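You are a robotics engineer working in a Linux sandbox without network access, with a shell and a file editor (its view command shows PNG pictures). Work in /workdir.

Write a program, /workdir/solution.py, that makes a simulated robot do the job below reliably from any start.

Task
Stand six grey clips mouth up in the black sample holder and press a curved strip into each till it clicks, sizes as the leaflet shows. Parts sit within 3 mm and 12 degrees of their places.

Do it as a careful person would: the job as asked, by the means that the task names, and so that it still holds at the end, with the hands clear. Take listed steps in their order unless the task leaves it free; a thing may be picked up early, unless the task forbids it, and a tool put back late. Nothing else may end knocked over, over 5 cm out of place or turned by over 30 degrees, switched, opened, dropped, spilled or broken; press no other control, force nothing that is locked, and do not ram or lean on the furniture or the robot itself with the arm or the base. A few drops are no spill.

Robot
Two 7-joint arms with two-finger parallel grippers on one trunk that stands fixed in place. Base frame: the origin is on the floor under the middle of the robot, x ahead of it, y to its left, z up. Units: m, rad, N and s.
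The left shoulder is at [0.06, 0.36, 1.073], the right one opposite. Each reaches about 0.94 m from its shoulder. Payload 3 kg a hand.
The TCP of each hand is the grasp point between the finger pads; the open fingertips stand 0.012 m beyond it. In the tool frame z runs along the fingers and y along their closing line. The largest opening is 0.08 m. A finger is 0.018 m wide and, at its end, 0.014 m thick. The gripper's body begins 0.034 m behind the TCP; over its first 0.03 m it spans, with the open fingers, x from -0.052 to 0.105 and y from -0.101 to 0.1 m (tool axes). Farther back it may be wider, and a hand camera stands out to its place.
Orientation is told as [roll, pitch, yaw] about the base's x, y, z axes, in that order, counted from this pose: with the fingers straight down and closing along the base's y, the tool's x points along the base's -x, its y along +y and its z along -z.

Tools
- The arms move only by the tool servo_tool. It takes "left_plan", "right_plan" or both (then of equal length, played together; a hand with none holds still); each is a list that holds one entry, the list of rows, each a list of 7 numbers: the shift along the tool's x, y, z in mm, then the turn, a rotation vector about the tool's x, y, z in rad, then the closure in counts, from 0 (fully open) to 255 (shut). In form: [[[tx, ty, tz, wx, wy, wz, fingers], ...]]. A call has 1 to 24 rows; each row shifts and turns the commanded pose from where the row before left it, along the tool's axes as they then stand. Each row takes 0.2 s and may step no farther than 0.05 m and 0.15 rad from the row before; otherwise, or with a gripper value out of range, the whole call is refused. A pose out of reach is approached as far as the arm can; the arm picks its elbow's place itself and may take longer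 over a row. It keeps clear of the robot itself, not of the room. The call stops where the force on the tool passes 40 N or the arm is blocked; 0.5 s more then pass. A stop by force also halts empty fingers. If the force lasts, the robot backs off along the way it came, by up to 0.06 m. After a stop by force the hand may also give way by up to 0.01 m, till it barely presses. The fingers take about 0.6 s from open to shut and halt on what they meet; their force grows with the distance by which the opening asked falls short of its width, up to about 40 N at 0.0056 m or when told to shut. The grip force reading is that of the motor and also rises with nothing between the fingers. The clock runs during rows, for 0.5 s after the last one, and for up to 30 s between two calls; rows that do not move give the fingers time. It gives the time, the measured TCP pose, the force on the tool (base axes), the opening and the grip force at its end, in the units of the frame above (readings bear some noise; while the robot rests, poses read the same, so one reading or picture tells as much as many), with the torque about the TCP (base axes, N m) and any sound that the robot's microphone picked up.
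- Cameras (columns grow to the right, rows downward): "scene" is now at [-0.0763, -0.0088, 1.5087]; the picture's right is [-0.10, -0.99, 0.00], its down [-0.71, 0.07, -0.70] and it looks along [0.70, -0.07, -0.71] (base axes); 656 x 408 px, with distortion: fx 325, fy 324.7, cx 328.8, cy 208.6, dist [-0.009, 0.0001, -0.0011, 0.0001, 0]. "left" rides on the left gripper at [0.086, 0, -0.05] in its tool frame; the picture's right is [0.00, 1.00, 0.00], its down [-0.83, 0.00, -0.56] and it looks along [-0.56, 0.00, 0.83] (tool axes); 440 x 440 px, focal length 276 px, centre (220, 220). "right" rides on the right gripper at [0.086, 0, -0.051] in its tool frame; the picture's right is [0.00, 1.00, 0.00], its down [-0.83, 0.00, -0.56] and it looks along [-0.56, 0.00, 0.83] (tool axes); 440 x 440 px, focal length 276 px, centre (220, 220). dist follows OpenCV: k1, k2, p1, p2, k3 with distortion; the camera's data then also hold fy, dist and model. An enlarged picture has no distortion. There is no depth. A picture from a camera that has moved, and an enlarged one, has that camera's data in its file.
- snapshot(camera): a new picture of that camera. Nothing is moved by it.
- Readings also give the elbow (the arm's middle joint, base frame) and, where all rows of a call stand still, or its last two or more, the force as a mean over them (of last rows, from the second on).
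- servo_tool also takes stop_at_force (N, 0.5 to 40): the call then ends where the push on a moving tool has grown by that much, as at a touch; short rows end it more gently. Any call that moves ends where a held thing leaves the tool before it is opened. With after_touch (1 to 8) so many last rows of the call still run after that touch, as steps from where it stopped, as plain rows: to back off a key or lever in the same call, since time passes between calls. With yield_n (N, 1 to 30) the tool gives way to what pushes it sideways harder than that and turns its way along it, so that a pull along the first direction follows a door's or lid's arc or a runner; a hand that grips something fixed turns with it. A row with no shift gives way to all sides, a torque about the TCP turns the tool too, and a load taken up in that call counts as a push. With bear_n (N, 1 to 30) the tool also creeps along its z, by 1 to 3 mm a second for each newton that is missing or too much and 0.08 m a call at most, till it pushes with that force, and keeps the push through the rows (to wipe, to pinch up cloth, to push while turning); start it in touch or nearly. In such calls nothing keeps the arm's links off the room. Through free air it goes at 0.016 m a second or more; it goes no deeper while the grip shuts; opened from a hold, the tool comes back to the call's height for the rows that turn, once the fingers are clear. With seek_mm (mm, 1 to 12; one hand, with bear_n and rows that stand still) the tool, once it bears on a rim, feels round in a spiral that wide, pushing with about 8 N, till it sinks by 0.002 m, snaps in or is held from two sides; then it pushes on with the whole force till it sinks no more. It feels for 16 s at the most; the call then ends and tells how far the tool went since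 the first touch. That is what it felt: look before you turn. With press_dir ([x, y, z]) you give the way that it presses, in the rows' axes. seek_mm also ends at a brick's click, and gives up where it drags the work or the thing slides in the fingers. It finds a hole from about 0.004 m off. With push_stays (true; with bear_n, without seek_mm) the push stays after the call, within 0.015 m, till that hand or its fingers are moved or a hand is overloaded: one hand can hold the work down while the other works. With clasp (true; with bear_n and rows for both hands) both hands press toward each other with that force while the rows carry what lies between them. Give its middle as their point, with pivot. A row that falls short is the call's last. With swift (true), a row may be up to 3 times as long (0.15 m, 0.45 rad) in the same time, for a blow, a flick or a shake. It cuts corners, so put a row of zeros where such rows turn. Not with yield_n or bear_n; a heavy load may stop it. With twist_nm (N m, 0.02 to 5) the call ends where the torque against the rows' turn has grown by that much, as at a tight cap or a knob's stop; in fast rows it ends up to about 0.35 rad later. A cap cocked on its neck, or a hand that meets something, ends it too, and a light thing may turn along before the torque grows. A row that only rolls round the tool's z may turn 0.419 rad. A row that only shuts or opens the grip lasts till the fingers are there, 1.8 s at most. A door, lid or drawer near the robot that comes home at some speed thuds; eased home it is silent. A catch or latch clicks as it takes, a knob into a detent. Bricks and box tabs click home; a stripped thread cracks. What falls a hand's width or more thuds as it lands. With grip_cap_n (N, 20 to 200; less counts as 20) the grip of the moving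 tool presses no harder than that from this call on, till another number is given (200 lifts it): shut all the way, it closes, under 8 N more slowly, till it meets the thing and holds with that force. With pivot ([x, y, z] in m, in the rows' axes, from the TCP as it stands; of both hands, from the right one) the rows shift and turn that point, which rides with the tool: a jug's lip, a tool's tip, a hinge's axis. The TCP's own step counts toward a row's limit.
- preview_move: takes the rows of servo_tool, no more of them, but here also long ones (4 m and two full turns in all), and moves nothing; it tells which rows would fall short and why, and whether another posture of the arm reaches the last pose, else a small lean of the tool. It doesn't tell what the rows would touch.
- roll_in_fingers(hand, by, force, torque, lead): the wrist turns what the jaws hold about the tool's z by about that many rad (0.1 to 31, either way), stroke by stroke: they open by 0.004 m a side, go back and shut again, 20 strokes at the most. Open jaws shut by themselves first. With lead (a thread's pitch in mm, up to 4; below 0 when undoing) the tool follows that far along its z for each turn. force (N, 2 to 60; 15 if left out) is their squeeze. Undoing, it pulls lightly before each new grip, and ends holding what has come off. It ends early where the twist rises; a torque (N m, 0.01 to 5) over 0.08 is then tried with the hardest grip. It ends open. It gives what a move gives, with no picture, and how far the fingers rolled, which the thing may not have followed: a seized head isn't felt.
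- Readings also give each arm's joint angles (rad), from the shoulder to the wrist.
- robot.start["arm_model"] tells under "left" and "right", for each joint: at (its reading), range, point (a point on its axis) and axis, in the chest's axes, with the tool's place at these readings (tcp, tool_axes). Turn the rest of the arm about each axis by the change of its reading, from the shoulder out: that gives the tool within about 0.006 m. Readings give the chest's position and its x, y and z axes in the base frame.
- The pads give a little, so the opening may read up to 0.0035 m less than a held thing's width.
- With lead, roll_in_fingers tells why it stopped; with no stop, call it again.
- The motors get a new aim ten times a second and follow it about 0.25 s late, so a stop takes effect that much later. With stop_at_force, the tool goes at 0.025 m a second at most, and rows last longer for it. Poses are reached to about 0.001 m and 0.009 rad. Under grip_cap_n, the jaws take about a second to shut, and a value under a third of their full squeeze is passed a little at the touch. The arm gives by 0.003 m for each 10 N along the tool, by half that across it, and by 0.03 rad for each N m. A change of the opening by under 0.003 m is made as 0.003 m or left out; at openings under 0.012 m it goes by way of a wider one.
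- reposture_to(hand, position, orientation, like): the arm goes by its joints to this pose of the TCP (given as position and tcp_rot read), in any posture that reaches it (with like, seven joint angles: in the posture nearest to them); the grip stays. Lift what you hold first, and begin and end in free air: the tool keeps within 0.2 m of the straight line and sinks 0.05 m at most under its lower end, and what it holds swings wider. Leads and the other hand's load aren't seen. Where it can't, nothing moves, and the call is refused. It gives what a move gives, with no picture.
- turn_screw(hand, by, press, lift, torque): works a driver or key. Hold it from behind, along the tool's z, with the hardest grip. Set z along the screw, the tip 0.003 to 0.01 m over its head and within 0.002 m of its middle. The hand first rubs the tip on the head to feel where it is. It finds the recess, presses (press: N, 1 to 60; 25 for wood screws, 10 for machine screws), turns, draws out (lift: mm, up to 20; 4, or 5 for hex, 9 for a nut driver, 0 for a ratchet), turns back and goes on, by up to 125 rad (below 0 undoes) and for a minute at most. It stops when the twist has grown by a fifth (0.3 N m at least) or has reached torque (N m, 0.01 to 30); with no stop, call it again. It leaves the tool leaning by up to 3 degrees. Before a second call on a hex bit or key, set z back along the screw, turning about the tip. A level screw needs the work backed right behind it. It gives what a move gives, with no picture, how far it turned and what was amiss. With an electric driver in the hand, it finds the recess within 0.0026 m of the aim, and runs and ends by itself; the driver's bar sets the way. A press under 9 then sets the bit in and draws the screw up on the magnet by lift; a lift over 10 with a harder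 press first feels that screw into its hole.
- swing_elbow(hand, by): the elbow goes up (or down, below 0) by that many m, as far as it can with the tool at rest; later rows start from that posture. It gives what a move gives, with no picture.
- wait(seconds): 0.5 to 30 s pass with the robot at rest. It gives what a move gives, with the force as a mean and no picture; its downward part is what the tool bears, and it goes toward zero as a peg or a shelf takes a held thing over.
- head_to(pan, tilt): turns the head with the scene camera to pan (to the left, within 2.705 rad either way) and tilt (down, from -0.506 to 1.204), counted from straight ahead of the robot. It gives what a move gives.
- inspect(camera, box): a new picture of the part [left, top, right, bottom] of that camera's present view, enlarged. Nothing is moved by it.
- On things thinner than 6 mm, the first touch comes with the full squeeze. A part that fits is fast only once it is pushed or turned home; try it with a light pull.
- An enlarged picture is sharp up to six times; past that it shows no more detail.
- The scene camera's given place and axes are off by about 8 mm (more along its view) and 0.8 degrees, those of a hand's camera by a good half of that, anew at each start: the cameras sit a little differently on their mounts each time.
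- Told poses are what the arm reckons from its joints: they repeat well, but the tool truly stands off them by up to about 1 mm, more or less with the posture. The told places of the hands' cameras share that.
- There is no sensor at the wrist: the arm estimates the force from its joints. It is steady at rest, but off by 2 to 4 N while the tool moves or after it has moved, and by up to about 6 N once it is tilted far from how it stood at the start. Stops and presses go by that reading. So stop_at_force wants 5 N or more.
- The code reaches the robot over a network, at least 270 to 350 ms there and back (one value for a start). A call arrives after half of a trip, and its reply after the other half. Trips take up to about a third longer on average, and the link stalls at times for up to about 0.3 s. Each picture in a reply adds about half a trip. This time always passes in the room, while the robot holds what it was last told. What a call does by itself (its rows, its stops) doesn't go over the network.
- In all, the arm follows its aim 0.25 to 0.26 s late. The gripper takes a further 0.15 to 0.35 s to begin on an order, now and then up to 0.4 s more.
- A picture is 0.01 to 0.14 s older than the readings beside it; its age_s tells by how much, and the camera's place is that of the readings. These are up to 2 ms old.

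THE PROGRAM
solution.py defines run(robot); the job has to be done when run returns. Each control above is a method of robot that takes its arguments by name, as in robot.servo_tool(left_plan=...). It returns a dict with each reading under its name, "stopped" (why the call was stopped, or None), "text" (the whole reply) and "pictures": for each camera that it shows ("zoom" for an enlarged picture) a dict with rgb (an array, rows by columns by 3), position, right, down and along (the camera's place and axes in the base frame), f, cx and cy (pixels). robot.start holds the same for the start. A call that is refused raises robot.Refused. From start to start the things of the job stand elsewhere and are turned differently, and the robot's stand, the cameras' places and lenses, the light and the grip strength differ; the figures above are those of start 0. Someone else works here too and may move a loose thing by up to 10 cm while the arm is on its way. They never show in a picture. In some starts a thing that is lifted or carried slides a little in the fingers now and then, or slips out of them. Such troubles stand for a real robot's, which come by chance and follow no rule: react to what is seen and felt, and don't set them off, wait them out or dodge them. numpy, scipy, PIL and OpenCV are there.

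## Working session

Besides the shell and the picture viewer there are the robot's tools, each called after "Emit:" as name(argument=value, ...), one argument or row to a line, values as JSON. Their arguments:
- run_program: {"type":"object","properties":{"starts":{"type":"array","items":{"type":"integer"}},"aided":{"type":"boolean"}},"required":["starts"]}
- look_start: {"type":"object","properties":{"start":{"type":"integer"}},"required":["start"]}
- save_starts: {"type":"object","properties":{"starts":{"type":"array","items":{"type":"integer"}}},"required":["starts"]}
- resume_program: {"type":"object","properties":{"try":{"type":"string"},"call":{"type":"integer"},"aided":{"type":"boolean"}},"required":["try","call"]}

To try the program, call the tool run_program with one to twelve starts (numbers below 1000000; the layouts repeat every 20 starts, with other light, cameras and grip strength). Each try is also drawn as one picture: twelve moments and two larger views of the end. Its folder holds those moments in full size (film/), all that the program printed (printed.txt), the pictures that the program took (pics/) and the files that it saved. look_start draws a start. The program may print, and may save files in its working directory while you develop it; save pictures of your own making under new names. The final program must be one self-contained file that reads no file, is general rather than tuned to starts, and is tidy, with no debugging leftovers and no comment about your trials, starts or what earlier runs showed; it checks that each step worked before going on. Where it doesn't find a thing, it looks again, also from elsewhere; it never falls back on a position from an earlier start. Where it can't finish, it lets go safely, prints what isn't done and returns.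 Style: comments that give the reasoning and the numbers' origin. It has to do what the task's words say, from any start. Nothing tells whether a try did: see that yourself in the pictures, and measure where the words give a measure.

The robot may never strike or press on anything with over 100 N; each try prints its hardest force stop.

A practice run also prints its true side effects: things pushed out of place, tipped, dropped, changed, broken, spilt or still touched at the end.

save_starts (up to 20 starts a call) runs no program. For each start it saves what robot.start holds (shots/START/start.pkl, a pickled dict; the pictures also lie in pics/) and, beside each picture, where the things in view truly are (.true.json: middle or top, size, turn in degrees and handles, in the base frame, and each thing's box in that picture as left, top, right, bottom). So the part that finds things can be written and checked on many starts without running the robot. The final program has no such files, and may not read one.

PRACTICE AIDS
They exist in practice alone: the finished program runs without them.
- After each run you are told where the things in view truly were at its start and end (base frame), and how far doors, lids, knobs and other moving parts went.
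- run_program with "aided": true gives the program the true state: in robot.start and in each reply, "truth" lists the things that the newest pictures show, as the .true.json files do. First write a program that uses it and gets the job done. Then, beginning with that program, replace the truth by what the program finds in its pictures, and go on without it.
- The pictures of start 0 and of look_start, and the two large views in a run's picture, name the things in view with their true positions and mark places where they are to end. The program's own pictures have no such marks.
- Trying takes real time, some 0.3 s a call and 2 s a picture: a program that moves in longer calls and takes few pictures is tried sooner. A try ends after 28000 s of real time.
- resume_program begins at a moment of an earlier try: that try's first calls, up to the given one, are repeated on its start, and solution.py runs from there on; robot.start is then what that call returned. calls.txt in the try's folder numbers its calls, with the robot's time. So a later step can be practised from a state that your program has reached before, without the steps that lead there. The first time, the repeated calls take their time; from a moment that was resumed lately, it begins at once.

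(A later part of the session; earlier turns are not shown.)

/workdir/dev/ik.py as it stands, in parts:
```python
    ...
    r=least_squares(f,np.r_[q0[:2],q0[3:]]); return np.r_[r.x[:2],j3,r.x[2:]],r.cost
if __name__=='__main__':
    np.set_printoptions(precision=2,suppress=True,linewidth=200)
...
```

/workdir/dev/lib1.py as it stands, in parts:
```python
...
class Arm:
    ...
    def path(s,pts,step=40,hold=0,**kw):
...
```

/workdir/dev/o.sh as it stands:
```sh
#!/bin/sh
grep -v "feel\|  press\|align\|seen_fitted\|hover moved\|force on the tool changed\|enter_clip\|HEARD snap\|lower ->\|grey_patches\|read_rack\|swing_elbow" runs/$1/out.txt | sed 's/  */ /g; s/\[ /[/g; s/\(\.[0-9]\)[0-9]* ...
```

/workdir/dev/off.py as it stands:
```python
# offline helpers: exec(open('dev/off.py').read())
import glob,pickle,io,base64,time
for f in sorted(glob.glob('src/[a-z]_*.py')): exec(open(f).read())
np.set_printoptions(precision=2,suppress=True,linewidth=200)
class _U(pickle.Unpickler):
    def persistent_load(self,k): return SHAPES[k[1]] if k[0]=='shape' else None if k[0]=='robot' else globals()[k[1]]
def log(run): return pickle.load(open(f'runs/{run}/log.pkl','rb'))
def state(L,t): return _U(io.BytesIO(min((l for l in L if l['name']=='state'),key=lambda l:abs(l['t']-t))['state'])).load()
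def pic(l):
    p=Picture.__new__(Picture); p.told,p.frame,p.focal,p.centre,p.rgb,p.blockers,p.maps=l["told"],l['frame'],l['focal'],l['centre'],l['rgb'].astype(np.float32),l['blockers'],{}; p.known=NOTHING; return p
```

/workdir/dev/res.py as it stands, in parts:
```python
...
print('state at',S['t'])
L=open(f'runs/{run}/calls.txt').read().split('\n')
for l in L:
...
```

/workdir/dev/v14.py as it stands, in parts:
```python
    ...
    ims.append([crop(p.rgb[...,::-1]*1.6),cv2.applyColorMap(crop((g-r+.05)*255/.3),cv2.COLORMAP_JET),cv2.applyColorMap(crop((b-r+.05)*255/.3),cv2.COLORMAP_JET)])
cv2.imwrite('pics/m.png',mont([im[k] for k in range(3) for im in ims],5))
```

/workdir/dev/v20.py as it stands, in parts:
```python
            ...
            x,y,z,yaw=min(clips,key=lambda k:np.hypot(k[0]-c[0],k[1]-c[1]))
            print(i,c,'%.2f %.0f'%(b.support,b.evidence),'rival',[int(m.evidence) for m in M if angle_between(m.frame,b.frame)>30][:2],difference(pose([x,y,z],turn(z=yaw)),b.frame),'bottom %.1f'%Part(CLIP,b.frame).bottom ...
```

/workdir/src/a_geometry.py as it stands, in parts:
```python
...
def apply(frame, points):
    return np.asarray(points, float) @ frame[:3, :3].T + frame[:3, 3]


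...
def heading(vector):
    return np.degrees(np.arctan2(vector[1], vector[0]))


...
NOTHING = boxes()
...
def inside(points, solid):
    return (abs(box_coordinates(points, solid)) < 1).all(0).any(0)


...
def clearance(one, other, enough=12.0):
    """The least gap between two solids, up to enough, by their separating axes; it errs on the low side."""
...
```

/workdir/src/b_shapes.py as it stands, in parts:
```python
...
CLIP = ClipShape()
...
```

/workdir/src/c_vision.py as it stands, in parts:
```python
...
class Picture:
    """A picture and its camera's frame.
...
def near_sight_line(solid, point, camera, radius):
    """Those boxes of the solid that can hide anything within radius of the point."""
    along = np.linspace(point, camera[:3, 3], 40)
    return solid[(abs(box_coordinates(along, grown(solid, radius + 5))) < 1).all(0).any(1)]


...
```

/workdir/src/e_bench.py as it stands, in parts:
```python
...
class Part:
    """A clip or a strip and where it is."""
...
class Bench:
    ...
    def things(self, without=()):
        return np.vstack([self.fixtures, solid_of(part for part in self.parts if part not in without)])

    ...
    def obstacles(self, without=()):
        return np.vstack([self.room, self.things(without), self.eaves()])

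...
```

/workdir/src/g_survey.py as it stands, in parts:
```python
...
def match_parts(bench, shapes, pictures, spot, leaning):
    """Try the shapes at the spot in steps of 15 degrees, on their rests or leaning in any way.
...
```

```bash
cd /workdir; ls runs/058_start125/pics | head -8; cat runs/058_start125/pics/$(ls runs/058_start125/pics | grep json | sed -n 50p); echo; awk '{printf "%s:%s%s ", $1, int($2), substr($4,1,2)} END{print ""}' runs/058_start125/calls.txt | cut -c1-4200; sh dev/o.sh 059_start125 170 | head -50
```

```text
000_left.json
000_left.png
000_right.json
000_right.png
000_scene.json
000_scene.png
002_scene.json
002_scene.png
{"position": [0.4561, -0.1911, 1.1263], "right": [-0.001, 1.0, 0.0026], "down": [0.944, 0.0002, 0.3298], "along": [0.3298, 0.0027, -0.944], "f": 842.9, "cx": 378.9, "cy": 479.7, "age_s": 0.117}
1:2se 2:3sn 3:4se 4:6se 5:6in 6:7in 7:10se 8:11in 9:13se 10:14in 11:14pr 12:16se 13:16in 14:17in 15:17in 16:18in 17:18in 18:19in 19:19pr 20:22se 21:22in 22:23in 23:23in 24:24in 25:24in 26:25in 27:28pr 28:30se 29:31in 30:31in 31:31in 32:32in 33:32in 34:33in 35:33in 36:34in 37:35pr 38:37se 39:37in 40:38pr 41:41se 42:41in 43:71pr 44:76se 45:76in 46:106pr 47:109se 48:109in 49:110pr 50:112se 51:113in 52:118pr 53:122se 54:123in 55:132pr 56:134se 57:134in 58:135pr 59:138se 60:138in 61:142pr 62:145se 63:145in 64:145pr 65:148se 66:148in 67:154pr 68:157se 69:157in 70:158pr 71:161se 72:161in 73:165pr 74:168se 75:169in 76:169pr 77:172se 78:172in 79:177pr 80:179se 81:180in 82:180pr 83:183se 84:183in 85:187pr 86:190se 87:190in 88:190pr 89:193se 90:194in 91:201pr 92:205se 93:205in 94:234pr 95:234pr 96:240se 97:244se 98:246se 99:246in 100:247se 101:249se 102:250se 103:252se 104:252pr 105:256se 106:257se 107:259se 108:259pr 109:264se 110:264in 111:264in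 112:265in 113:265in 114:266in 115:266in 116:267in 117:267in 118:268pr 119:270se 120:271in 121:271pr 122:274se 123:274in 124:305pr 125:309se 126:309in 127:339pr 128:342se 129:342in 130:343in 131:343in 132:343in 133:344in 134:344in 135:345in 136:345in 137:346pr 138:348se 139:349in 140:349pr 141:352se 142:352in 143:383pr 144:387se 145:387in 146:417pr 147:420se 148:421in 149:421in 150:422in 151:422in 152:423in 153:423in 154:424in 155:424in 156:425pr 157:427se 158:428in 159:428pr 160:431se 161:431in 162:462pr 163:466se 164:466in 165:496pr 166:497pr 167:502se 168:504se 169:506se 170:506in 171:508se 172:509se 173:510se 174:512se 175:513se 176:514pr 177:519se 178:520se 179:521se 180:524se 181:525se 182:525pr 183:526se 184:528se 185:528in 186:529se 187:531se 188:532se 189:534se 190:535se 191:536in 192:536pr 193:537pr 194:538se 195:539se 196:539in 197:541se 198:542se 199:543se 200:545se 201:546se 202:547pr 203:548se 204:549se 205:552se 206:553se 207:553pr 208:555se 209:556se 210:556in 211:557se 212:558se 213:561se 214:562se 215:563se 216:565se 217:565in 218:565pr 219:566pr 220:569se 221:570se 222:570in 223:572se 224:574se 225:575se 226:576se 227:577pr 228:580se 229:581se 230:584se 231:585se 232:585pr 233:587se 234:588se 235:588in 236:589se 237:590se 238:591se 239:592se 240:594se 241:603se 242:604pr 243:605se 244:606se 245:609se 246:610se 247:610pr 248:612se 249:613se 250:613in 251:614se 252:617se 253:618se 254:619se 255:620se 256:621in 257:621pr 258:622pr 259:627se 260:628se 261:628in 262:630se 263:631se 264:632se 265:633se 266:635se 267:636se 268:637pr 269:642se 270:643se 271:644se 272:647se 273:648se 274:648pr 275:649se 276:650se 277:651in 278:652se 279:654se 280:656se 281:657se 282:659se 283:661se 284:661in 285:661pr 286:662pr 287:667se 288:669se 289:670se 290:670in 291:672se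 292:673se 293:674se 294:676se 295:677se 296:677pr 297:683se 298:685se 299:686se 300:688se 301:689se 302:690pr 303:691se 304:692se 305:692in 306:694se 307:695se 308:702se 309:703se 310:704se 311:705se 312:706in 313:706pr 314:709se 315:709in 316:709in 317:710in 318:710in 319:711in 320:711in 321:712in 322:712in 323:713pr 324:715se 325:715in 326:716pr 327:719se 328:719in 329:723pr 330:727se 331:728in 332:736pr 333:742se 334:742in 335:753pr 336:756se 337:757in 338:766pr 339:768se 340:769in 341:769in 342:770in 343:770in 344:770in 345:771in 346:771in 347:772in 348:772pr 349:775se 350:775in 351:775pr 352:778se 353:779in 354:782pr 355:786se 356:787in 357:793pr 358:798se 359:799in 360:808pr 361:811se 362:811in 363:820pr 364:822se 365:823in 366:823in 367:824in 368:824in 369:825in 370:825in 371:826in 372:826in 373:827pr 374:829se 375:829in 376:830pr 377:833se 378:833in 379:838pr 380:842se 381:842in 382:849pr 383:855se 384:855in 385:861pr 386:865se 387:865in 388:875pr 389:877se 390:877in 391:878in 392:878in 393:879in 394:879in 395:880in 396:880in 397:881in 398:881pr 399:883se 400:884in 401:884pr 402:887se 403:887in 404:891pr 405:895se 406:896in 407:901pr 408:906se 409:907in 410:914pr 411:918se 412:918in 413:928pr 414:930se 415:931in 416:931in 417:931in 418:932in 419:932in 420:933in 421:933in 422:934in 423:935pr 424:937se 425:937in 426:938pr 427:940se 428:941in 429:946pr 430:950se 431:950in 432:956pr 433:961se 434:962in 435:971pr 436:975se
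 12.3 find_bench -> [560.4 -100.4 747.6 ] yaw 0.1 lim [-157.5 -370.5 136.9 190.0] mount [-1.0 0.3 5.7 -0.0 0.2 -0.4] (1.0s)
 12.3 == STEP clip 0
 20.2 read_row -> ['l', 's', 'm', 'l', 's', 'm'] (3.4s)
 39.1 examine -> [605.1 62.5 744.6 ] => clip at [604.4 60.1 746.5] up=[0. 0. 1.] yaw=-5 q=0.9/353 rival 319 n=2 (3.4s)
 49.8 examine -> [578.1 -155.7 744.6 ] => clip at [575.5 -157.9 754.5] up=[-0. -0. 1.] yaw=78 q=0.9/337 rival 213 n=2 (4.2s)
 61.0 examine -> [621.7 -85.7 744.6 ] => clip at [620.7 -87.3 746.5] up=[0. 0. 1.] yaw=-73 q=0.9/380 rival 347 n=2 (4.6s)
 72.7 examine -> [644.5 -315.2 744.6] => clip at [642.3 -314.6 746.5] up=[-0. -0. 1.] yaw=100 q=0.9/416 rival 215 n=2 (4.6s)
 84.3 examine -> [574.6 -99.9 744.6 ] => clip at [575.6 -104.9 754.5] up=[-0. -0. 1.] yaw=147 q=0.9/362 rival 222 n=2 (3.8s)
 95.2 examine -> [427.3 10.7 744.6 ] => clip at [428.6 8.3 746.5] up=[-0. -0. 1.] yaw=79 q=0.9/380 rival 246 n=2 (3.6s)
 95.2 next_move -> clip at [575.6 -104.9 754.5] up=[-0. -0. 1.] yaw=147 slack 0.0: w=14.4 pick [575.6 -104.9 767.8 237.2 0. 0. ] to GOAL (0.0s)
 114.5 pick -> q=0.9 [576.6 -102.3 754.5] w=13.7 dev [0.9 0. -0.0 0. 0.0 0. ]
 114.5 carry clip tip height 38 legs [3, 1]
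 128.1 carry clip tip height 36 legs [3, 1]
 137.0 STOP right [557.4 -10.1 767.8] [0.4 -0.3 2.3] it sank and bears again, or is held from two sides; the commande
 137.0 SEEK foot [-0.1 -0.0 0.0] F [0.4 -0.3 2.3] stance [-0.2 0.0 -5.1 -0.0 -0.2 -0.1] | ['stopped', 'text', 'time', 'the right tool went since the first touch', 'chest 
 137.0 sink -> (np.True_, 3, array([-0.1, -0.0, 0.0])) (0.0s)
 141.2 == STEP clip 1
 141.2 next_move -> clip at [575.5 -157.9 754.5] up=[-0. -0. 1.] yaw=78 slack 0.0: w=14.4 pick [575.5 -157.9 767.8 168.2 0. 0. ] to GOAL (0.0s)
 157.1 pick -> q=0.8 [577.9 -156.5 754.5] w=13.3 dev [0.0 0. -0.5 0. -0.1 0. ]
 157.1 carry clip tip height 40 legs [3, 1]
 168.5 carry clip tip height 37 legs [3, 1]
 181.2 STOP right [557.8 -46.6 768.4] [1.2 0.6 1.9] it sank and bears again, or is held from two sides; the commande
 181.2 SEEK foot [0.1 -0.2 0.0] F [1.2 0.6 1.9] stance [-0.0 -0.4 -4.8 0.3 -0.5 0.6] | ['stopped', 'text', 'time', 'the right tool went since the first touch', 'chest pos
 181.2 sink -> (np.True_, 3, array([0.1, -0.2, 0.0])) (0.0s)
 185.7 == STEP clip 2
 185.7 next_move -> clip at [620.7 -87.3 746.5] up=[0. 0. 1.] yaw=-73 slack 0.0: w=14.4 pick [620.7 -87.3 759.8 17.0 -0. -0. ] to GOAL (0.0s)
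 195.6 pick -> q=0.9 [620.6 -87.3 746.5] w=13.7 dev [0.6 0. -0.3 0. 0.0 0. ]
 195.6 carry clip tip height 39 legs [3, 1]
 202.3 carry clip tip height 36 legs [3, 1]
 209.1 sink -> (np.True_, 3, array([-0.2, 0.0, -0.0])) (0.0s)
 212.9 == STEP clip 3
 212.9 next_move -> clip at [428.6 8.3 746.5] up=[-0. -0. 1.] yaw=79 slack 0.0: w=14.4 pick [428.6 8.3 759.8 168.5 0. 0. ] to GOAL (0.0s)
 228.9 pick -> q=0.9 [430.6 9.6 746.5] w=13.7 dev [0.4 0. -0.5 0. -0.2 0. ]
 228.9 carry clip tip height 29 legs [3, 1]
 240.3 carry clip tip height 36 legs [3, 1]
 247.1 sink -> (np.True_, 3, array([-0.2, -0. , 0.0])) (0.0s)
 251.0 == STEP clip 4
 251.0 next_move -> clip at [642.3 -314.6 746.5] up=[-0. -0. 1.] yaw=100 slack 0.0: w=14.4 pick [641.3 -314.8 760.5 190.1 8. 0. ] to GOAL (0.0s)
 268.9 pick -> q=0.9 [644.2 -312.5 746.5] w=13.3 dev [0.1 0. -0.4 0. -0.0 0. ]
 268.9 carry clip tip height 39 legs [3, 1]
 281.1 carry clip tip height 37 legs [3, 1]
 287.7 sink -> (np.True_, 3, array([-0.0, -0.0, 0.0])) (0.0s)
 291.9 == STEP clip 5
 291.9 next_move -> clip at [604.4 60.1 746.5] up=[0. 0. 1.] yaw=-5 slack 0.0: w=14.4 pick [604.4 60.1 759.8 85.4 -0. -0. ] to GOAL (0.0s)
 303.4 pick -> q=0.9 [605.8 59.6 746.5] w=13.7 dev [0.2 0. 0.2 0. 0.0 0. ]
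 303.4 carry clip tip height 38 legs [3, 1]
 312.0 carry clip tip height 36 legs [3, 1]
 318.8 sink -> (np.True_, 3, array([0.0, 0.1, 0.3])) (0.0s)
 322.9 == STEP short strip 0
 322.9 next_move -> short strip at [661.6 -46.9 762.2] up=[-0.0 0. 1. ] yaw=0 slack 0.0: w=7.4 pick [659.9 -46.9 774.3 0.0 -5. 0. ] to GOAL (0.1s)
```

```bash
cd /workdir; cat > dev/pm.py <<'E'
# usage: pm.py run cols n1 n2 ... : montage of saved pictures by call number
import sys,cv2,numpy as np,glob
run,cols=sys.argv[1],int(sys.argv[2]); ims=[]
for n in sys.argv[3:]:
    f=glob.glob(f'runs/{run}/pics/{int(n):03d}_*.png')
    f=[x for x in f if 'zoom' in x] or f
    im=cv2.resize(cv2.rotate(np.clip(cv2.imread(f[0])*1.2,0,255).astype(np.uint8),cv2.ROTATE_180),(280,280),interpolation=cv2.INTER_AREA)
    cv2.putText(im,n,(3,14),0,0.5,(0,255,255),1); ims.append(im)
while len(ims)%cols: ims.append(np.zeros_like(ims[0]))
cv2.imwrite('pics/m.png',np.vstack([np.hstack(ims[i:i+cols]) for i in range(0,len(ims),cols)]))
E
ls runs/058_start125/pics | grep png | sed -n 1,60p | tr '\n' ' '; python3 dev/pm.py 058_start125 6 39 42 45 48 51 54 57 60 63 66 69 72 75 78 81 84 87 90 93 99 120 123 126 139 142 145 158 161 164 170
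```

```text
000_left.png 000_right.png 000_scene.png 002_scene.png 005_zoom.png 006_zoom.png 009_zoom.png 011_zoom.png 015_zoom.png 016_zoom.png 017_zoom.png 018_zoom.png 019_zoom.png 020_zoom.png 024_zoom.png 025_zoom.png 026_zoom.png 027_zoom.png 028_zoom.png 029_zoom.png 033_zoom.png 034_zoom.png 035_zoom.png 036_zoom.png 037_zoom.png 038_zoom.png 039_zoom.png 041_zoom.png 044_zoom.png 048_zoom.png 052_zoom.png 056_zoom.png 060_zoom.png 064_zoom.png 068_zoom.png 071_zoom.png 075_zoom.png 078_zoom.png 082_zoom.png 085_zoom.png 089_zoom.png 092_zoom.png 096_zoom.png 099_zoom.png 103_zoom.png 106_zoom.png 110_zoom.png 117_zoom.png 130_zoom.png 131_zoom.png 132_zoom.png 133_zoom.png 134_zoom.png 135_zoom.png 136_zoom.png 137_zoom.png 140_zoom.png 143_zoom.png 147_zoom.png 151_zoom.png Traceback (most recent call last):
  File "/workdir/dev/pm.py", line 7, in <module>
    im=cv2.resize(cv2.rotate(np.clip(cv2.imread(f[0])*1.2,0,255).astype(np.uint8),cv2.ROTATE_180),(280,280),interpolation=cv2.INTER_AREA)
                                                ~^^^
IndexError: list index out of range
```

View /workdir/pics/m.png

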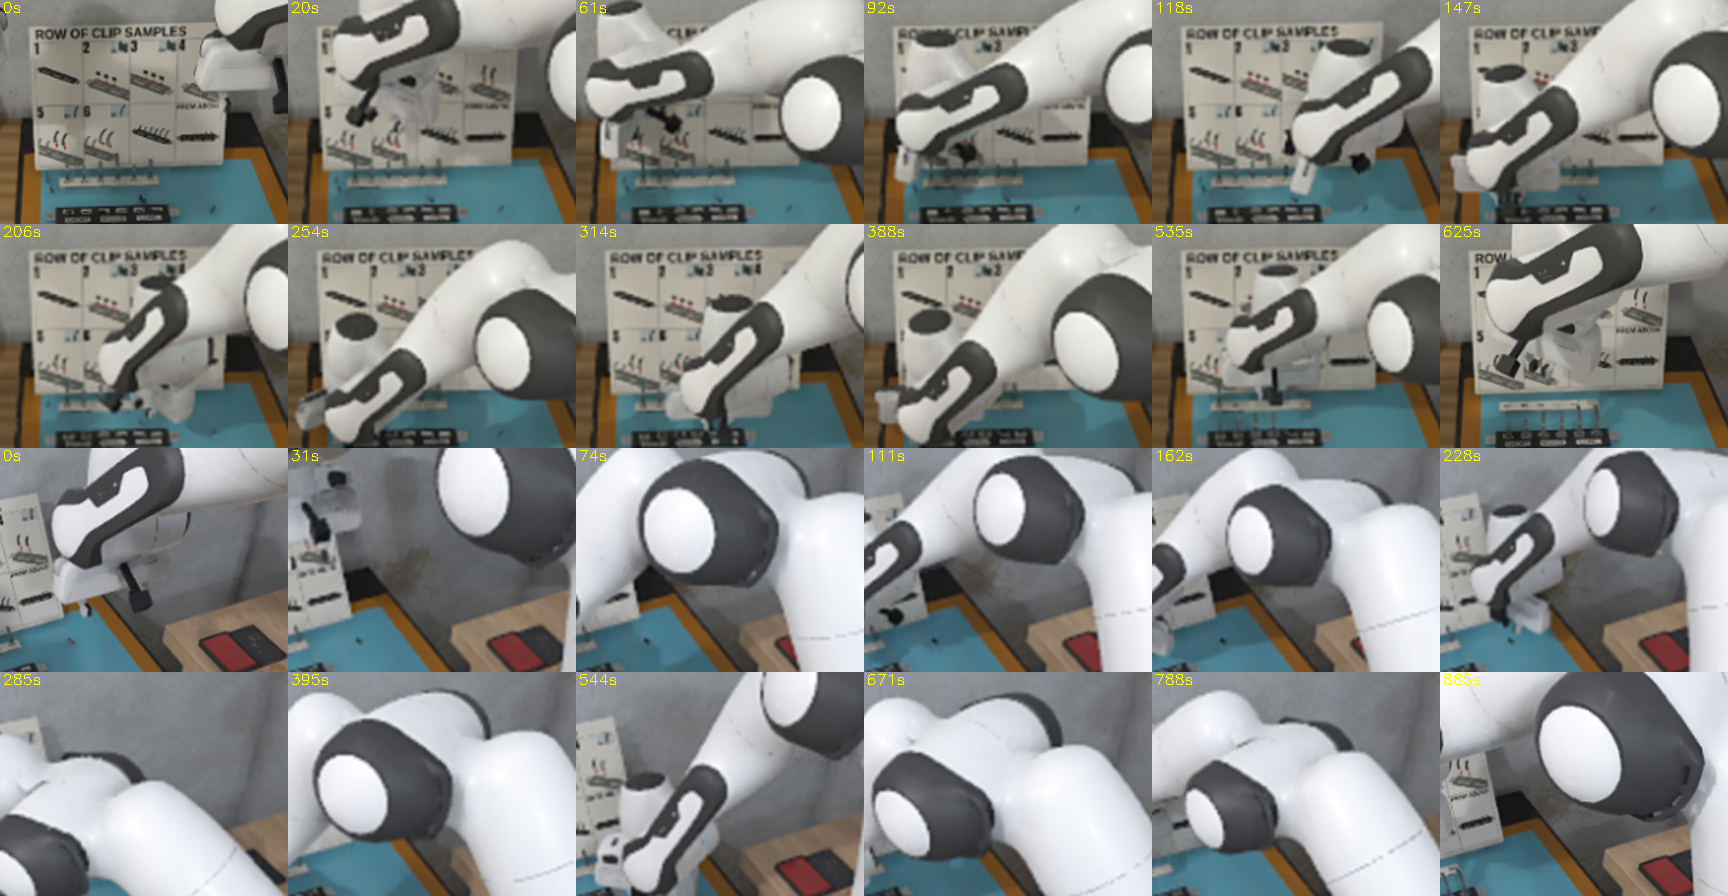

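```bash
cd /workdir; cat > dev/pm.py <<'E'
# usage: pm.py run cols n1 n2 ... : montage of saved pictures by call number
import sys,cv2,numpy as np,glob,os
def table(run):
    calls=[int(l.split()[0]) for l in open(f'runs/{run}/calls.txt') if 'inspect' in l]
    files=sorted(glob.glob(f'runs/{run}/pics/*_zoom.png'),key=lambda f:int(os.path.basename(f).split('_')[0]))
    return dict(zip(calls,files))
if __name__=='__main__':
    run,cols=sys.argv[1],int(sys.argv[2]); ims=[]; T=table(run)
    for n in sys.argv[3:]:
        im=cv2.resize(cv2.rotate(np.clip(cv2.imread(T[int(n)])*1.2,0,255).astype(np.uint8),cv2.ROTATE_180),(280,280),interpolation=cv2.INTER_AREA)
        cv2.putText(im,n,(3,14),0,0.5,(0,255,255),1); ims.append(im)
    while len(ims)%cols: ims.append(np.zeros_like(ims[0]))
    cv2.imwrite('pics/m.png',np.vstack([np.hstack(ims[i:i+cols]) for i in range(0,len(ims),cols)]))
E
grep -c inspect runs/058_start125/calls.txt; ls runs/058_start125/pics/*zoom.png | wc -l; python3 dev/pm.py 058_start125 6 39 42 45 48 51 54 57 60 63 66 69 72 75 78 81 84 87 90 93 99 120 123 126 139 142 145 158 161 164 170 && echo done
```

```text
299
299
done
```

View /workdir/pics/m.png

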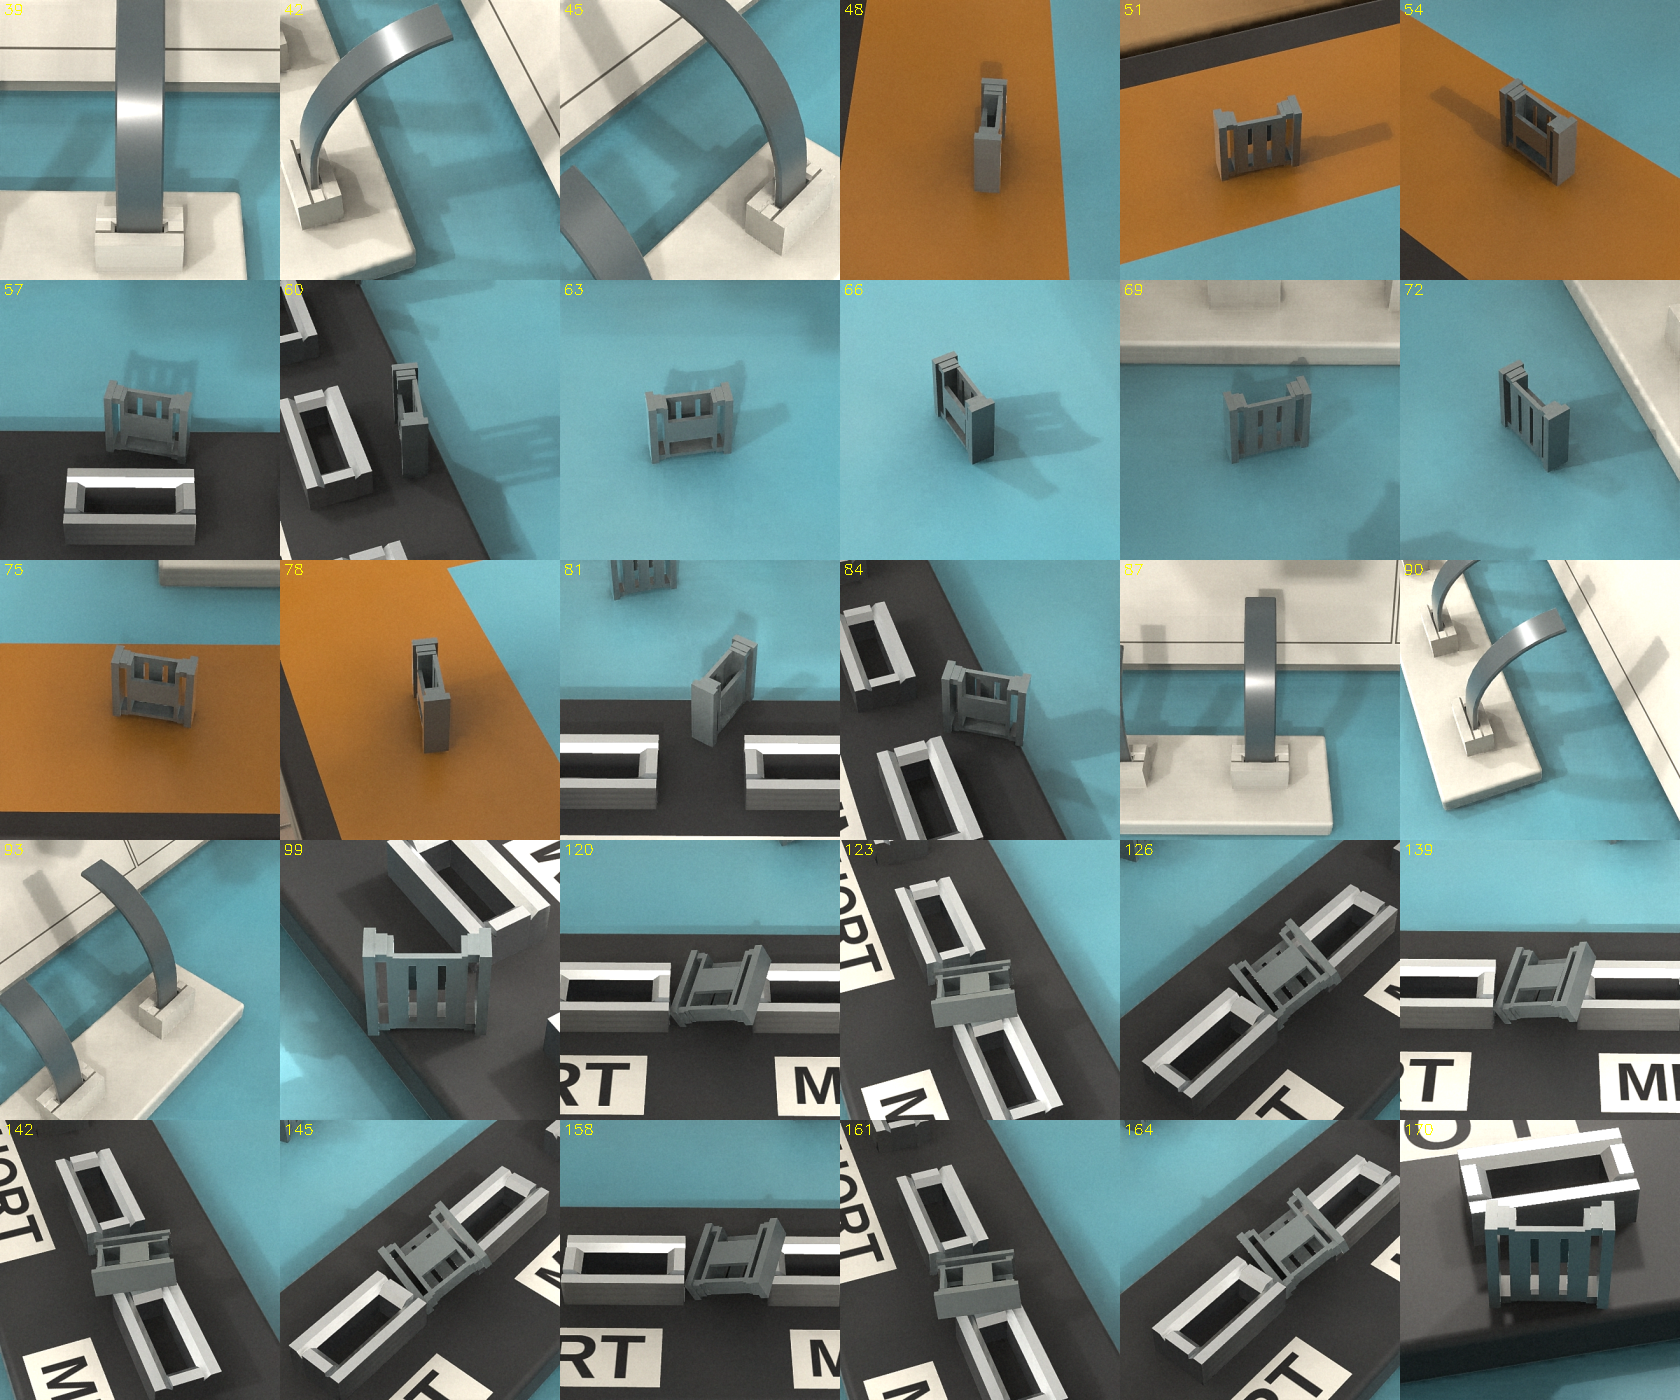

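```bash
cd /workdir; cat > /tmp/a.py <<'E'
exec(open('dev/off.py').read())
import json,sys
sys.path.insert(0,'dev'); from pm import table
from PIL import Image
T=table('058_start125'); L=log('059_start125'); job=state(L,12.3); bench=job.bench
def P(n,spot=None):
    j=json.load(open(T[n].replace('.png','.json'))); j['rgb']=np.array(Image.open(T[n]).convert('RGB'))
    p=Picture(j,job.arm.mount); 
    p.blockers=near_sight_line(bench.things(),spot,p.frame,25) if spot is not None else NOTHING
    return p
if __name__=='__main__':
  spot=np.array([563,-100,bench.height+8.])
  for ns in ((120,123),(120,123,126)):
    pics=[P(n,spot) for n in ns]
    _pl=plausible; allm=[]
    def plausible(b,m): allm.append(m); return _pl(b,m)
    for lean in (False,True):
        allm.clear(); t=time.time(); r=match_parts(bench,[CLIP],pics,spot,lean)
        print(ns,lean,len(r),'%.1fs'%(time.time()-t))
        for m in sorted(allm,key=lambda m:-m.evidence)[:5]:
            p=Part(CLIP,m.frame); print('   %.0f %.2f'%(m.evidence,m.support),p.middle,m.frame[2,:3],'yaw %.0f'%heading(m.frame[:3,0]),'bottom %.1f'%(p.bottom-bench.height),'clear %.1f'%clearance(p.solid,bench.obstacles()),'in %.2f'%inside(apply(m.frame,CLIP.points),bench.things()).mean(),_pl(bench,m))
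    plausible=_pl
E
python3 /tmp/a.py
```

```text
(120, 123) False 0 2.7s
   15 0.86 [ 544.31 -111.64  776.49] [ 0.98 -0.17  0.05] yaw 165 bottom 29.1 clear 12.0 in 0.00 False
   11 0.77 [ 544.27 -110.08  776.01] [0.95 0.15 0.27] yaw -116 bottom 27.3 clear 12.0 in 0.00 False
   9 0.71 [ 544.25 -111.66  776.51] [-0.94  0.16  0.29] yaw -63 bottom 27.7 clear 12.0 in 0.00 False
   5 0.65 [ 544.39 -111.01  775.05] [ 0.99 -0.11 -0.05] yaw -156 bottom 27.7 clear 12.0 in 0.00 False
   1 0.57 [ 541.27 -107.45  771.14] [ 0.15 -0.18  0.97] yaw 94 bottom 23.3 clear 11.9 in 0.00 False
(120, 123) True 0 15.9s
   20 0.74 [ 543.61 -105.76  769.27] [-0.8   0.19  0.56] yaw -74 bottom 19.5 clear 8.6 in 0.00 False
   13 0.69 [ 544.96 -110.02  775.32] [ 0.84 -0.23  0.5 ] yaw 111 bottom 25.7 clear 12.0 in 0.00 False
   7 0.77 [ 544.87 -108.05  765.49] [ 0.81 -0.03  0.59] yaw 85 bottom 15.9 clear 7.4 in 0.00 False
   6 0.73 [ 542.35 -109.14  768.76] [ 0.87 -0.19  0.46] yaw 110 bottom 19.3 clear 8.6 in 0.00 False
   6 0.59 [ 541.32 -106.13  771.08] [-0.74 -0.24 -0.62] yaw -70 bottom 21.3 clear 10.4 in 0.00 False
(120, 123, 126) False 0 3.7s
   1 0.57 [556.38 -95.07 747.3 ] [-0.99  0.12 -0.07] yaw -151 bottom -0.2 clear -8.2 in 0.66 False
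   0 0.00 [ 557.75 -103.47  729.22] [-1.   -0.04  0.02] yaw -153 bottom -17.8 clear -16.8 in 0.00 False
   0 0.00 [ 557.75 -103.47  729.22] [ 1.   -0.04 -0.02] yaw 27 bottom -17.8 clear -16.8 in 0.00 False
   0 0.00 [ 557.25 -104.4   732.25] [ 1.   -0.05  0.02] yaw 159 bottom -14.8 clear -13.8 in 0.01 False
   0 0.00 [ 559.68 -107.85  726.41] [ 0.13 -0.2   0.97] yaw -86 bottom -21.3 clear -20.3 in 0.00 False
(120, 123, 126) True 0 29.1s
   8 0.81 [557.3  -97.57 745.15] [-0.84  0.44  0.33] yaw -43 bottom -3.7 clear -11.7 in 0.63 False
   6 0.70 [559.89 -93.19 744.43] [ 0.87 -0.47  0.14] yaw 162 bottom -3.4 clear -11.4 in 0.68 False
   4 0.70 [558.38 -98.09 743.49] [-0.86  0.48  0.18] yaw -24 bottom -4.6 clear -12.4 in 0.60 False
   0 0.00 [ 562.57 -110.57  732.23] [-0.73  0.11  0.68] yaw -93 bottom -17.6 clear -16.6 in 0.08 False
   0 0.00 [ 559.15 -101.12  739.38] [-0.75 -0.56 -0.36] yaw -36 bottom -9.3 clear -8.9 in 0.51 False
```

```bash
cd /workdir; sed -i 's/spot=np.array(\[563,-100,bench.height+8.\])/spot=P(120).on_plane(np.array(P(120).rgb.shape[1::-1])\/2,bench.height+13)-[0,0,5]; print(spot)/' /tmp/a.py; python3 /tmp/a.py; awk '$1>=160 && $1<=330 {printf "%s:%s%s ", $1, int($2), substr($4,1,2)} END{print ""}' runs/058_start125/calls.txt >/dev/null; python3 dev/pm.py 058_start125 6 170 185 191 196 210 217 222 235 250 256 261 277 284 290 305 312 325 328 331 334 337 350 353 356 375 378 381 400 403 406
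```

```text
[562.35 -62.29 747.6 ]
(120, 123) False 0 3.3s
   31 0.63 [561.51 -53.51 752.39] [ 1.   -0.01 -0.  ] yaw 11 bottom 5.6 clear -6.6 in 0.41 False
   25 0.73 [561.7  -49.51 745.82] [-1.   -0.08  0.03] yaw -159 bottom -1.3 clear -9.3 in 0.93 False
   0 0.00 [579.3  -65.35 707.17] [ 0. -1.  0.] yaw 0 bottom -34.6 clear -0.0 in 0.00 False
   0 0.00 [579.3  -65.35 707.17] [ 0. -1.  0.] yaw 180 bottom -34.6 clear -0.0 in 0.00 False
   0 0.00 [583.51 -64.57 703.6 ] [0. 1. 0.] yaw 0 bottom -38.2 clear -0.0 in 0.00 False
(120, 123) True 0 30.7s
   25 0.91 [558.36 -51.17 749.5 ] [ 0.72 -0.69  0.01] yaw 179 bottom 3.1 clear -6.2 in 0.68 False
   0 0.00 [567.05 -52.97 742.03] [-0.67 -0.7  -0.25] yaw -17 bottom -5.7 clear -10.5 in 0.72 False
   0 0.00 [568.84 -51.54 732.93] [-0.82 -0.51  0.27] yaw 30 bottom -15.5 clear -14.5 in 0.04 False
   0 0.00 [580.33 -64.02 705.88] [-0.29 -0.95 -0.07] yaw -3 bottom -38.4 clear -31.0 in 0.00 False
   0 0.00 [565.79 -56.05 736.66] [ 0.63  0.77 -0.01] yaw 180 bottom -9.3 clear -8.3 in 0.20 False
(120, 123, 126) False 0 4.3s
   0 0.00 [572.94 -67.99 711.51] [0. 1. 0.] yaw 0 bottom -30.3 clear -0.0 in 0.00 False
   0 0.00 [572.98 -66.91 711.84] [0. 1. 0.] yaw 180 bottom -30.0 clear -0.0 in 0.00 False
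   0 0.00 [571.9  -81.65 687.66] [ 0. -1.  0.] yaw 180 bottom -54.1 clear -0.0 in 0.00 False
   0 0.00 [571.9  -81.65 687.66] [-0.  1.  0.] yaw 90 bottom -54.1 clear -0.0 in 0.00 False
   0 0.00 [571.9  -81.65 687.66] [ 0. -1.  0.] yaw -90 bottom -54.1 clear -0.0 in 0.00 False
(120, 123, 126) True 0 43.9s
   38 0.67 [558.56 -45.97 747.95] [ 0.96 -0.28  0.03] yaw 173 bottom 0.6 clear -7.4 in 0.87 False
   20 0.61 [558.06 -45.79 748.41] [-0.97  0.25  0.05] yaw -12 bottom 0.9 clear -7.1 in 0.82 False
   17 0.64 [559.39 -45.67 747.2 ] [ 0.94 -0.35  0.07] yaw 167 bottom -0.4 clear -8.4 in 0.92 False
   13 0.87 [563.34 -42.85 745.99] [-0.77 -0.61  0.18] yaw 19 bottom -1.7 clear -9.7 in 0.95 False
   12 0.87 [559.32 -50.36 743.35] [-0.06 -0.01 -1.  ] yaw -90 bottom -3.6 clear -11.1 in 0.70 False
```

View /workdir/pics/m.png

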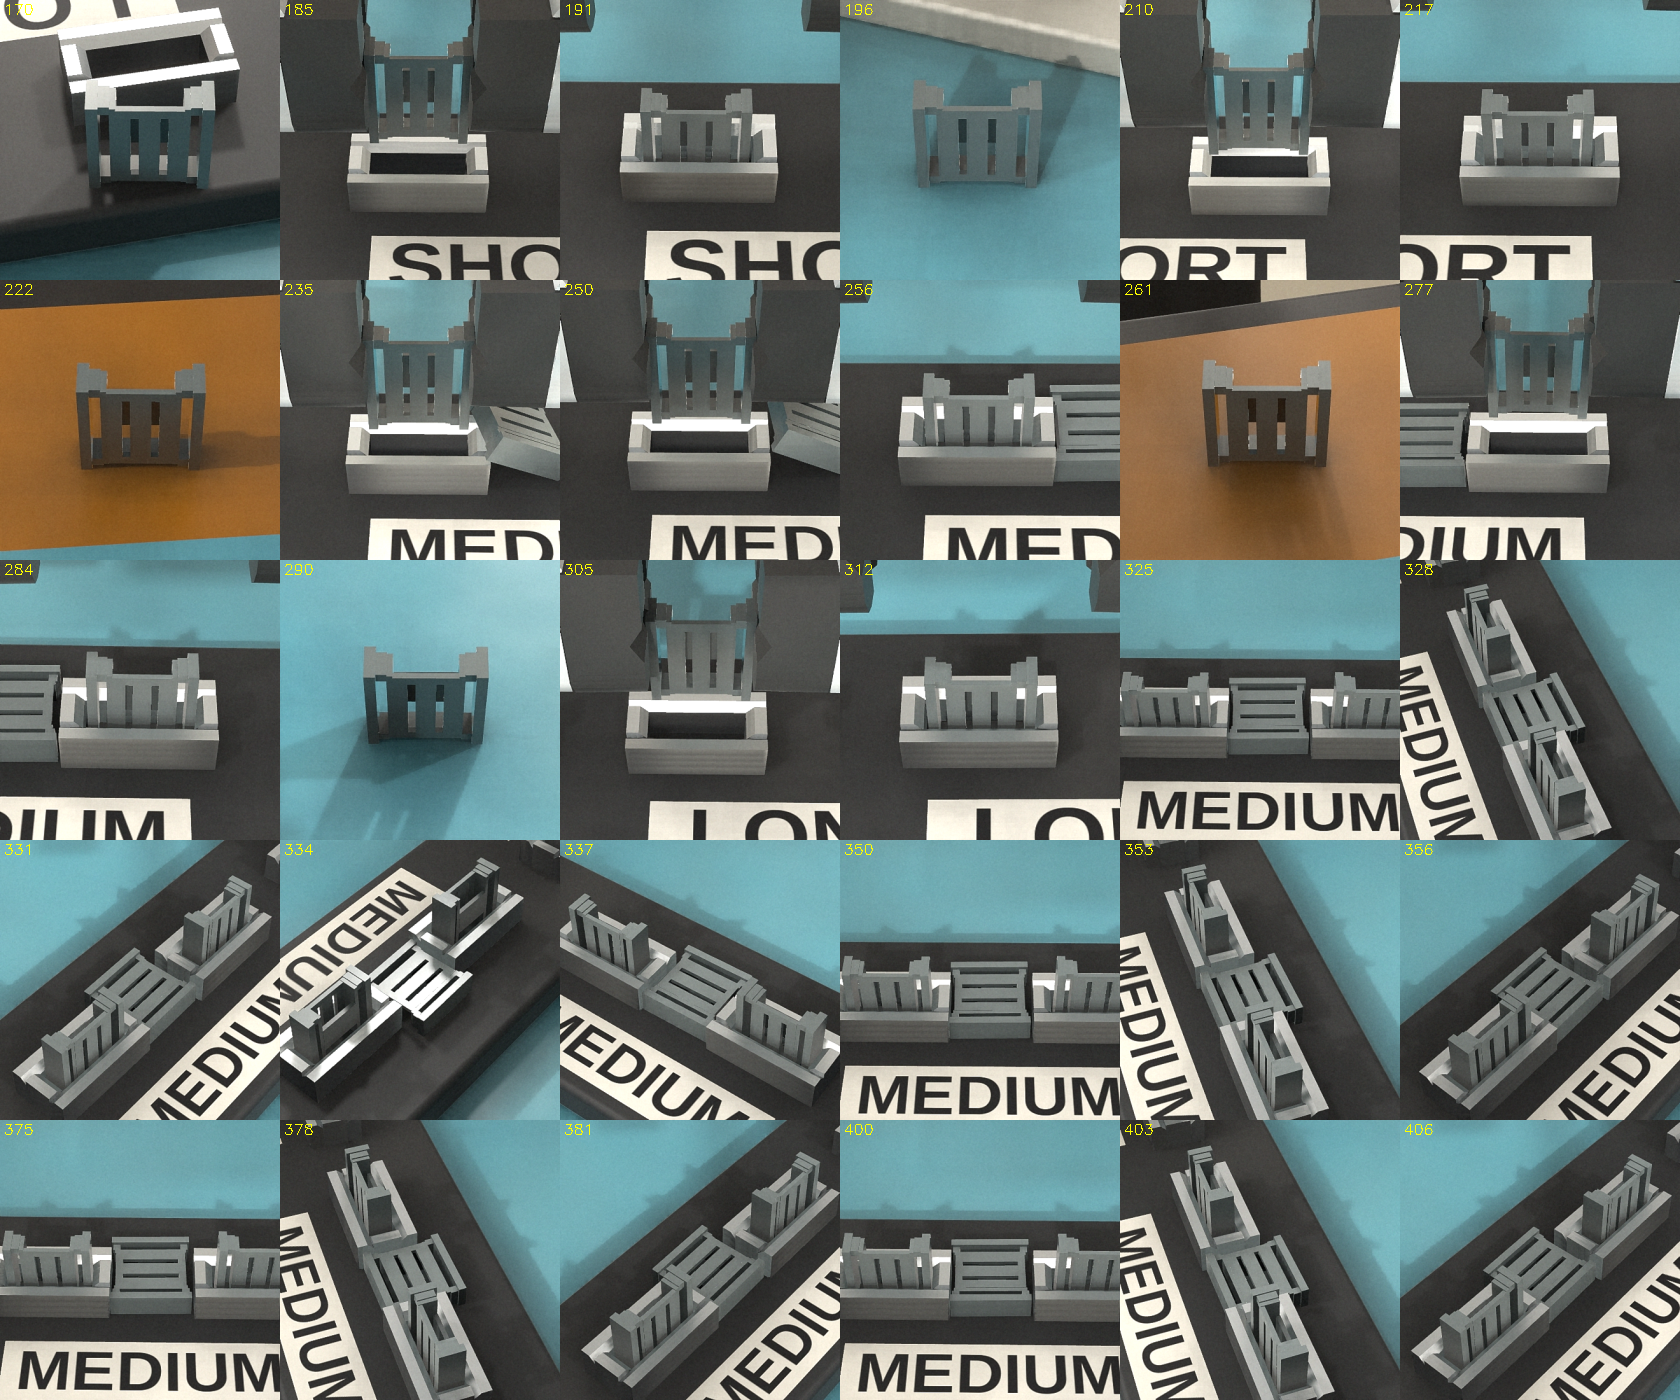

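```bash
cd /workdir; cat dev/reg.py; cat dev/mc.py; nproc
```

```text
# regression of the recogniser on recorded examine pictures: the logged best fit against the present code's
exec(open('dev/off.py').read())
import sys
for run in sys.argv[1:]:
    L=log(run); groups=[]; prev=None
    for l in L:
        if l['name']=='examine':
            if prev is None or prev['name']!='examine' or not prev['fits'] and len(groups[-1])>1 or (prev['fits'] and l['fits'] and not np.allclose(prev['fits'][-1][1],l['fits'][-1][1])): groups.append([])
            groups[-1].append(l)
        prev=l
    S=[l for l in L if l['name']=='state']
    for g in groups:
        if len(g)<2 or not g[-1]['fits']: continue
        q=float(g[-1]['text'].split()[-1]); name,f=g[-1]['fits'][-1][:2]
        if q<0.65: continue
        J=state(L,max([s['t'] for s in S if s['t']<=g[0]['t']] or [0])); B=J.bench
        shape=next(s for s in SHAPES if s.name==name); P=Part(shape,f)
        ps=[pic(l) for l in g]
        for p,l in zip(ps,g): p.frame=nudged(l['told'],J.arm.mount); p.known=grown(solid_of(B.parts),1.5)
        spot=np.r_[P.middle[:2]+2,B.height+8*inside(P.middle[None],grown(B.fixtures,6))[0]]
        t0=time.process_time(); ms=match_parts(B,[shape],ps,spot,False)
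        if not any(m.support>SURE for m in ms): ms+=match_parts(B,[shape],ps,spot,True)
        if not ms: print(run,int(g[0]['t']),name,q,'NOTHING',P.middle,'gap',clearance(P.solid,B.obstacles())); continue
        m=max(ms,key=lambda m:m.evidence)
        bad=angle_between(m.frame,f)>8 or np.linalg.norm(Part(shape,m.frame).middle-P.middle)>3
        print(run,int(g[0]['t']),name,q,'-> %.2f/%.0f gap %.1f %.0fs'%(m.support,m.evidence,clearance(Part(shape,m.frame).solid,B.obstacles()),time.process_time()-t0),'DIFF %s'%difference(f,m.frame) if bad else '',flush=True)
# planner Monte Carlo: a strip fallen in the lane while the earlier ones are fitted
exec(open('dev/off.py').read())
import sys
L=log('044_start99'); T=[l['t'] for l in L if l['name']=='state'][-6:]
rng=np.random.default_rng(1); N=int(sys.argv[1]) if len(sys.argv)>1 else 15
tot=collections.Counter()
for k,t in enumerate(T):
    res=collections.Counter(); t0=time.time()
    for n in range(N):
        J=state(L,t); B=J.bench; J.arm.reaches=lambda s:True
        shape=STRIPS[k//2]; part=B.loose(shape)[0]; part.slot=None
        while True:
            up=shape.rests[rng.choice([0,1,1,1,2,2,2])][1]
            x,y=rng.uniform(20,85),rng.uniform(-130,130)
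            part.frame=pose(B.spot(x,y),turn(z=rng.uniform(0,360)))@resting(shape,up,np.zeros(3))
            if clearance(part.solid,B.things([part]))>0: break
        m=J.planner.next_move(part,B.goal(shape,k),0)
        r='move' if m else 'nudge' if J.planner.nudge_for(part) else 'NONE'
        if m:
            ob=B.obstacles([part]); g=min(room_for(raised(part.frame,h),m[0],ob) for h in (12,24,35))
            if g<0: r+='-blocked'
        res[r]+=1; tot[r]+=1
        if r=='NONE' and len(sys.argv)>2: print('  ',k,round(x),round(y),part.rest[0],round(heading(part.frame[:3,0])))
    print(k,dict(res),'%.1fs each'%((time.time()-t0)/N),flush=True)
print(dict(tot))
2
```

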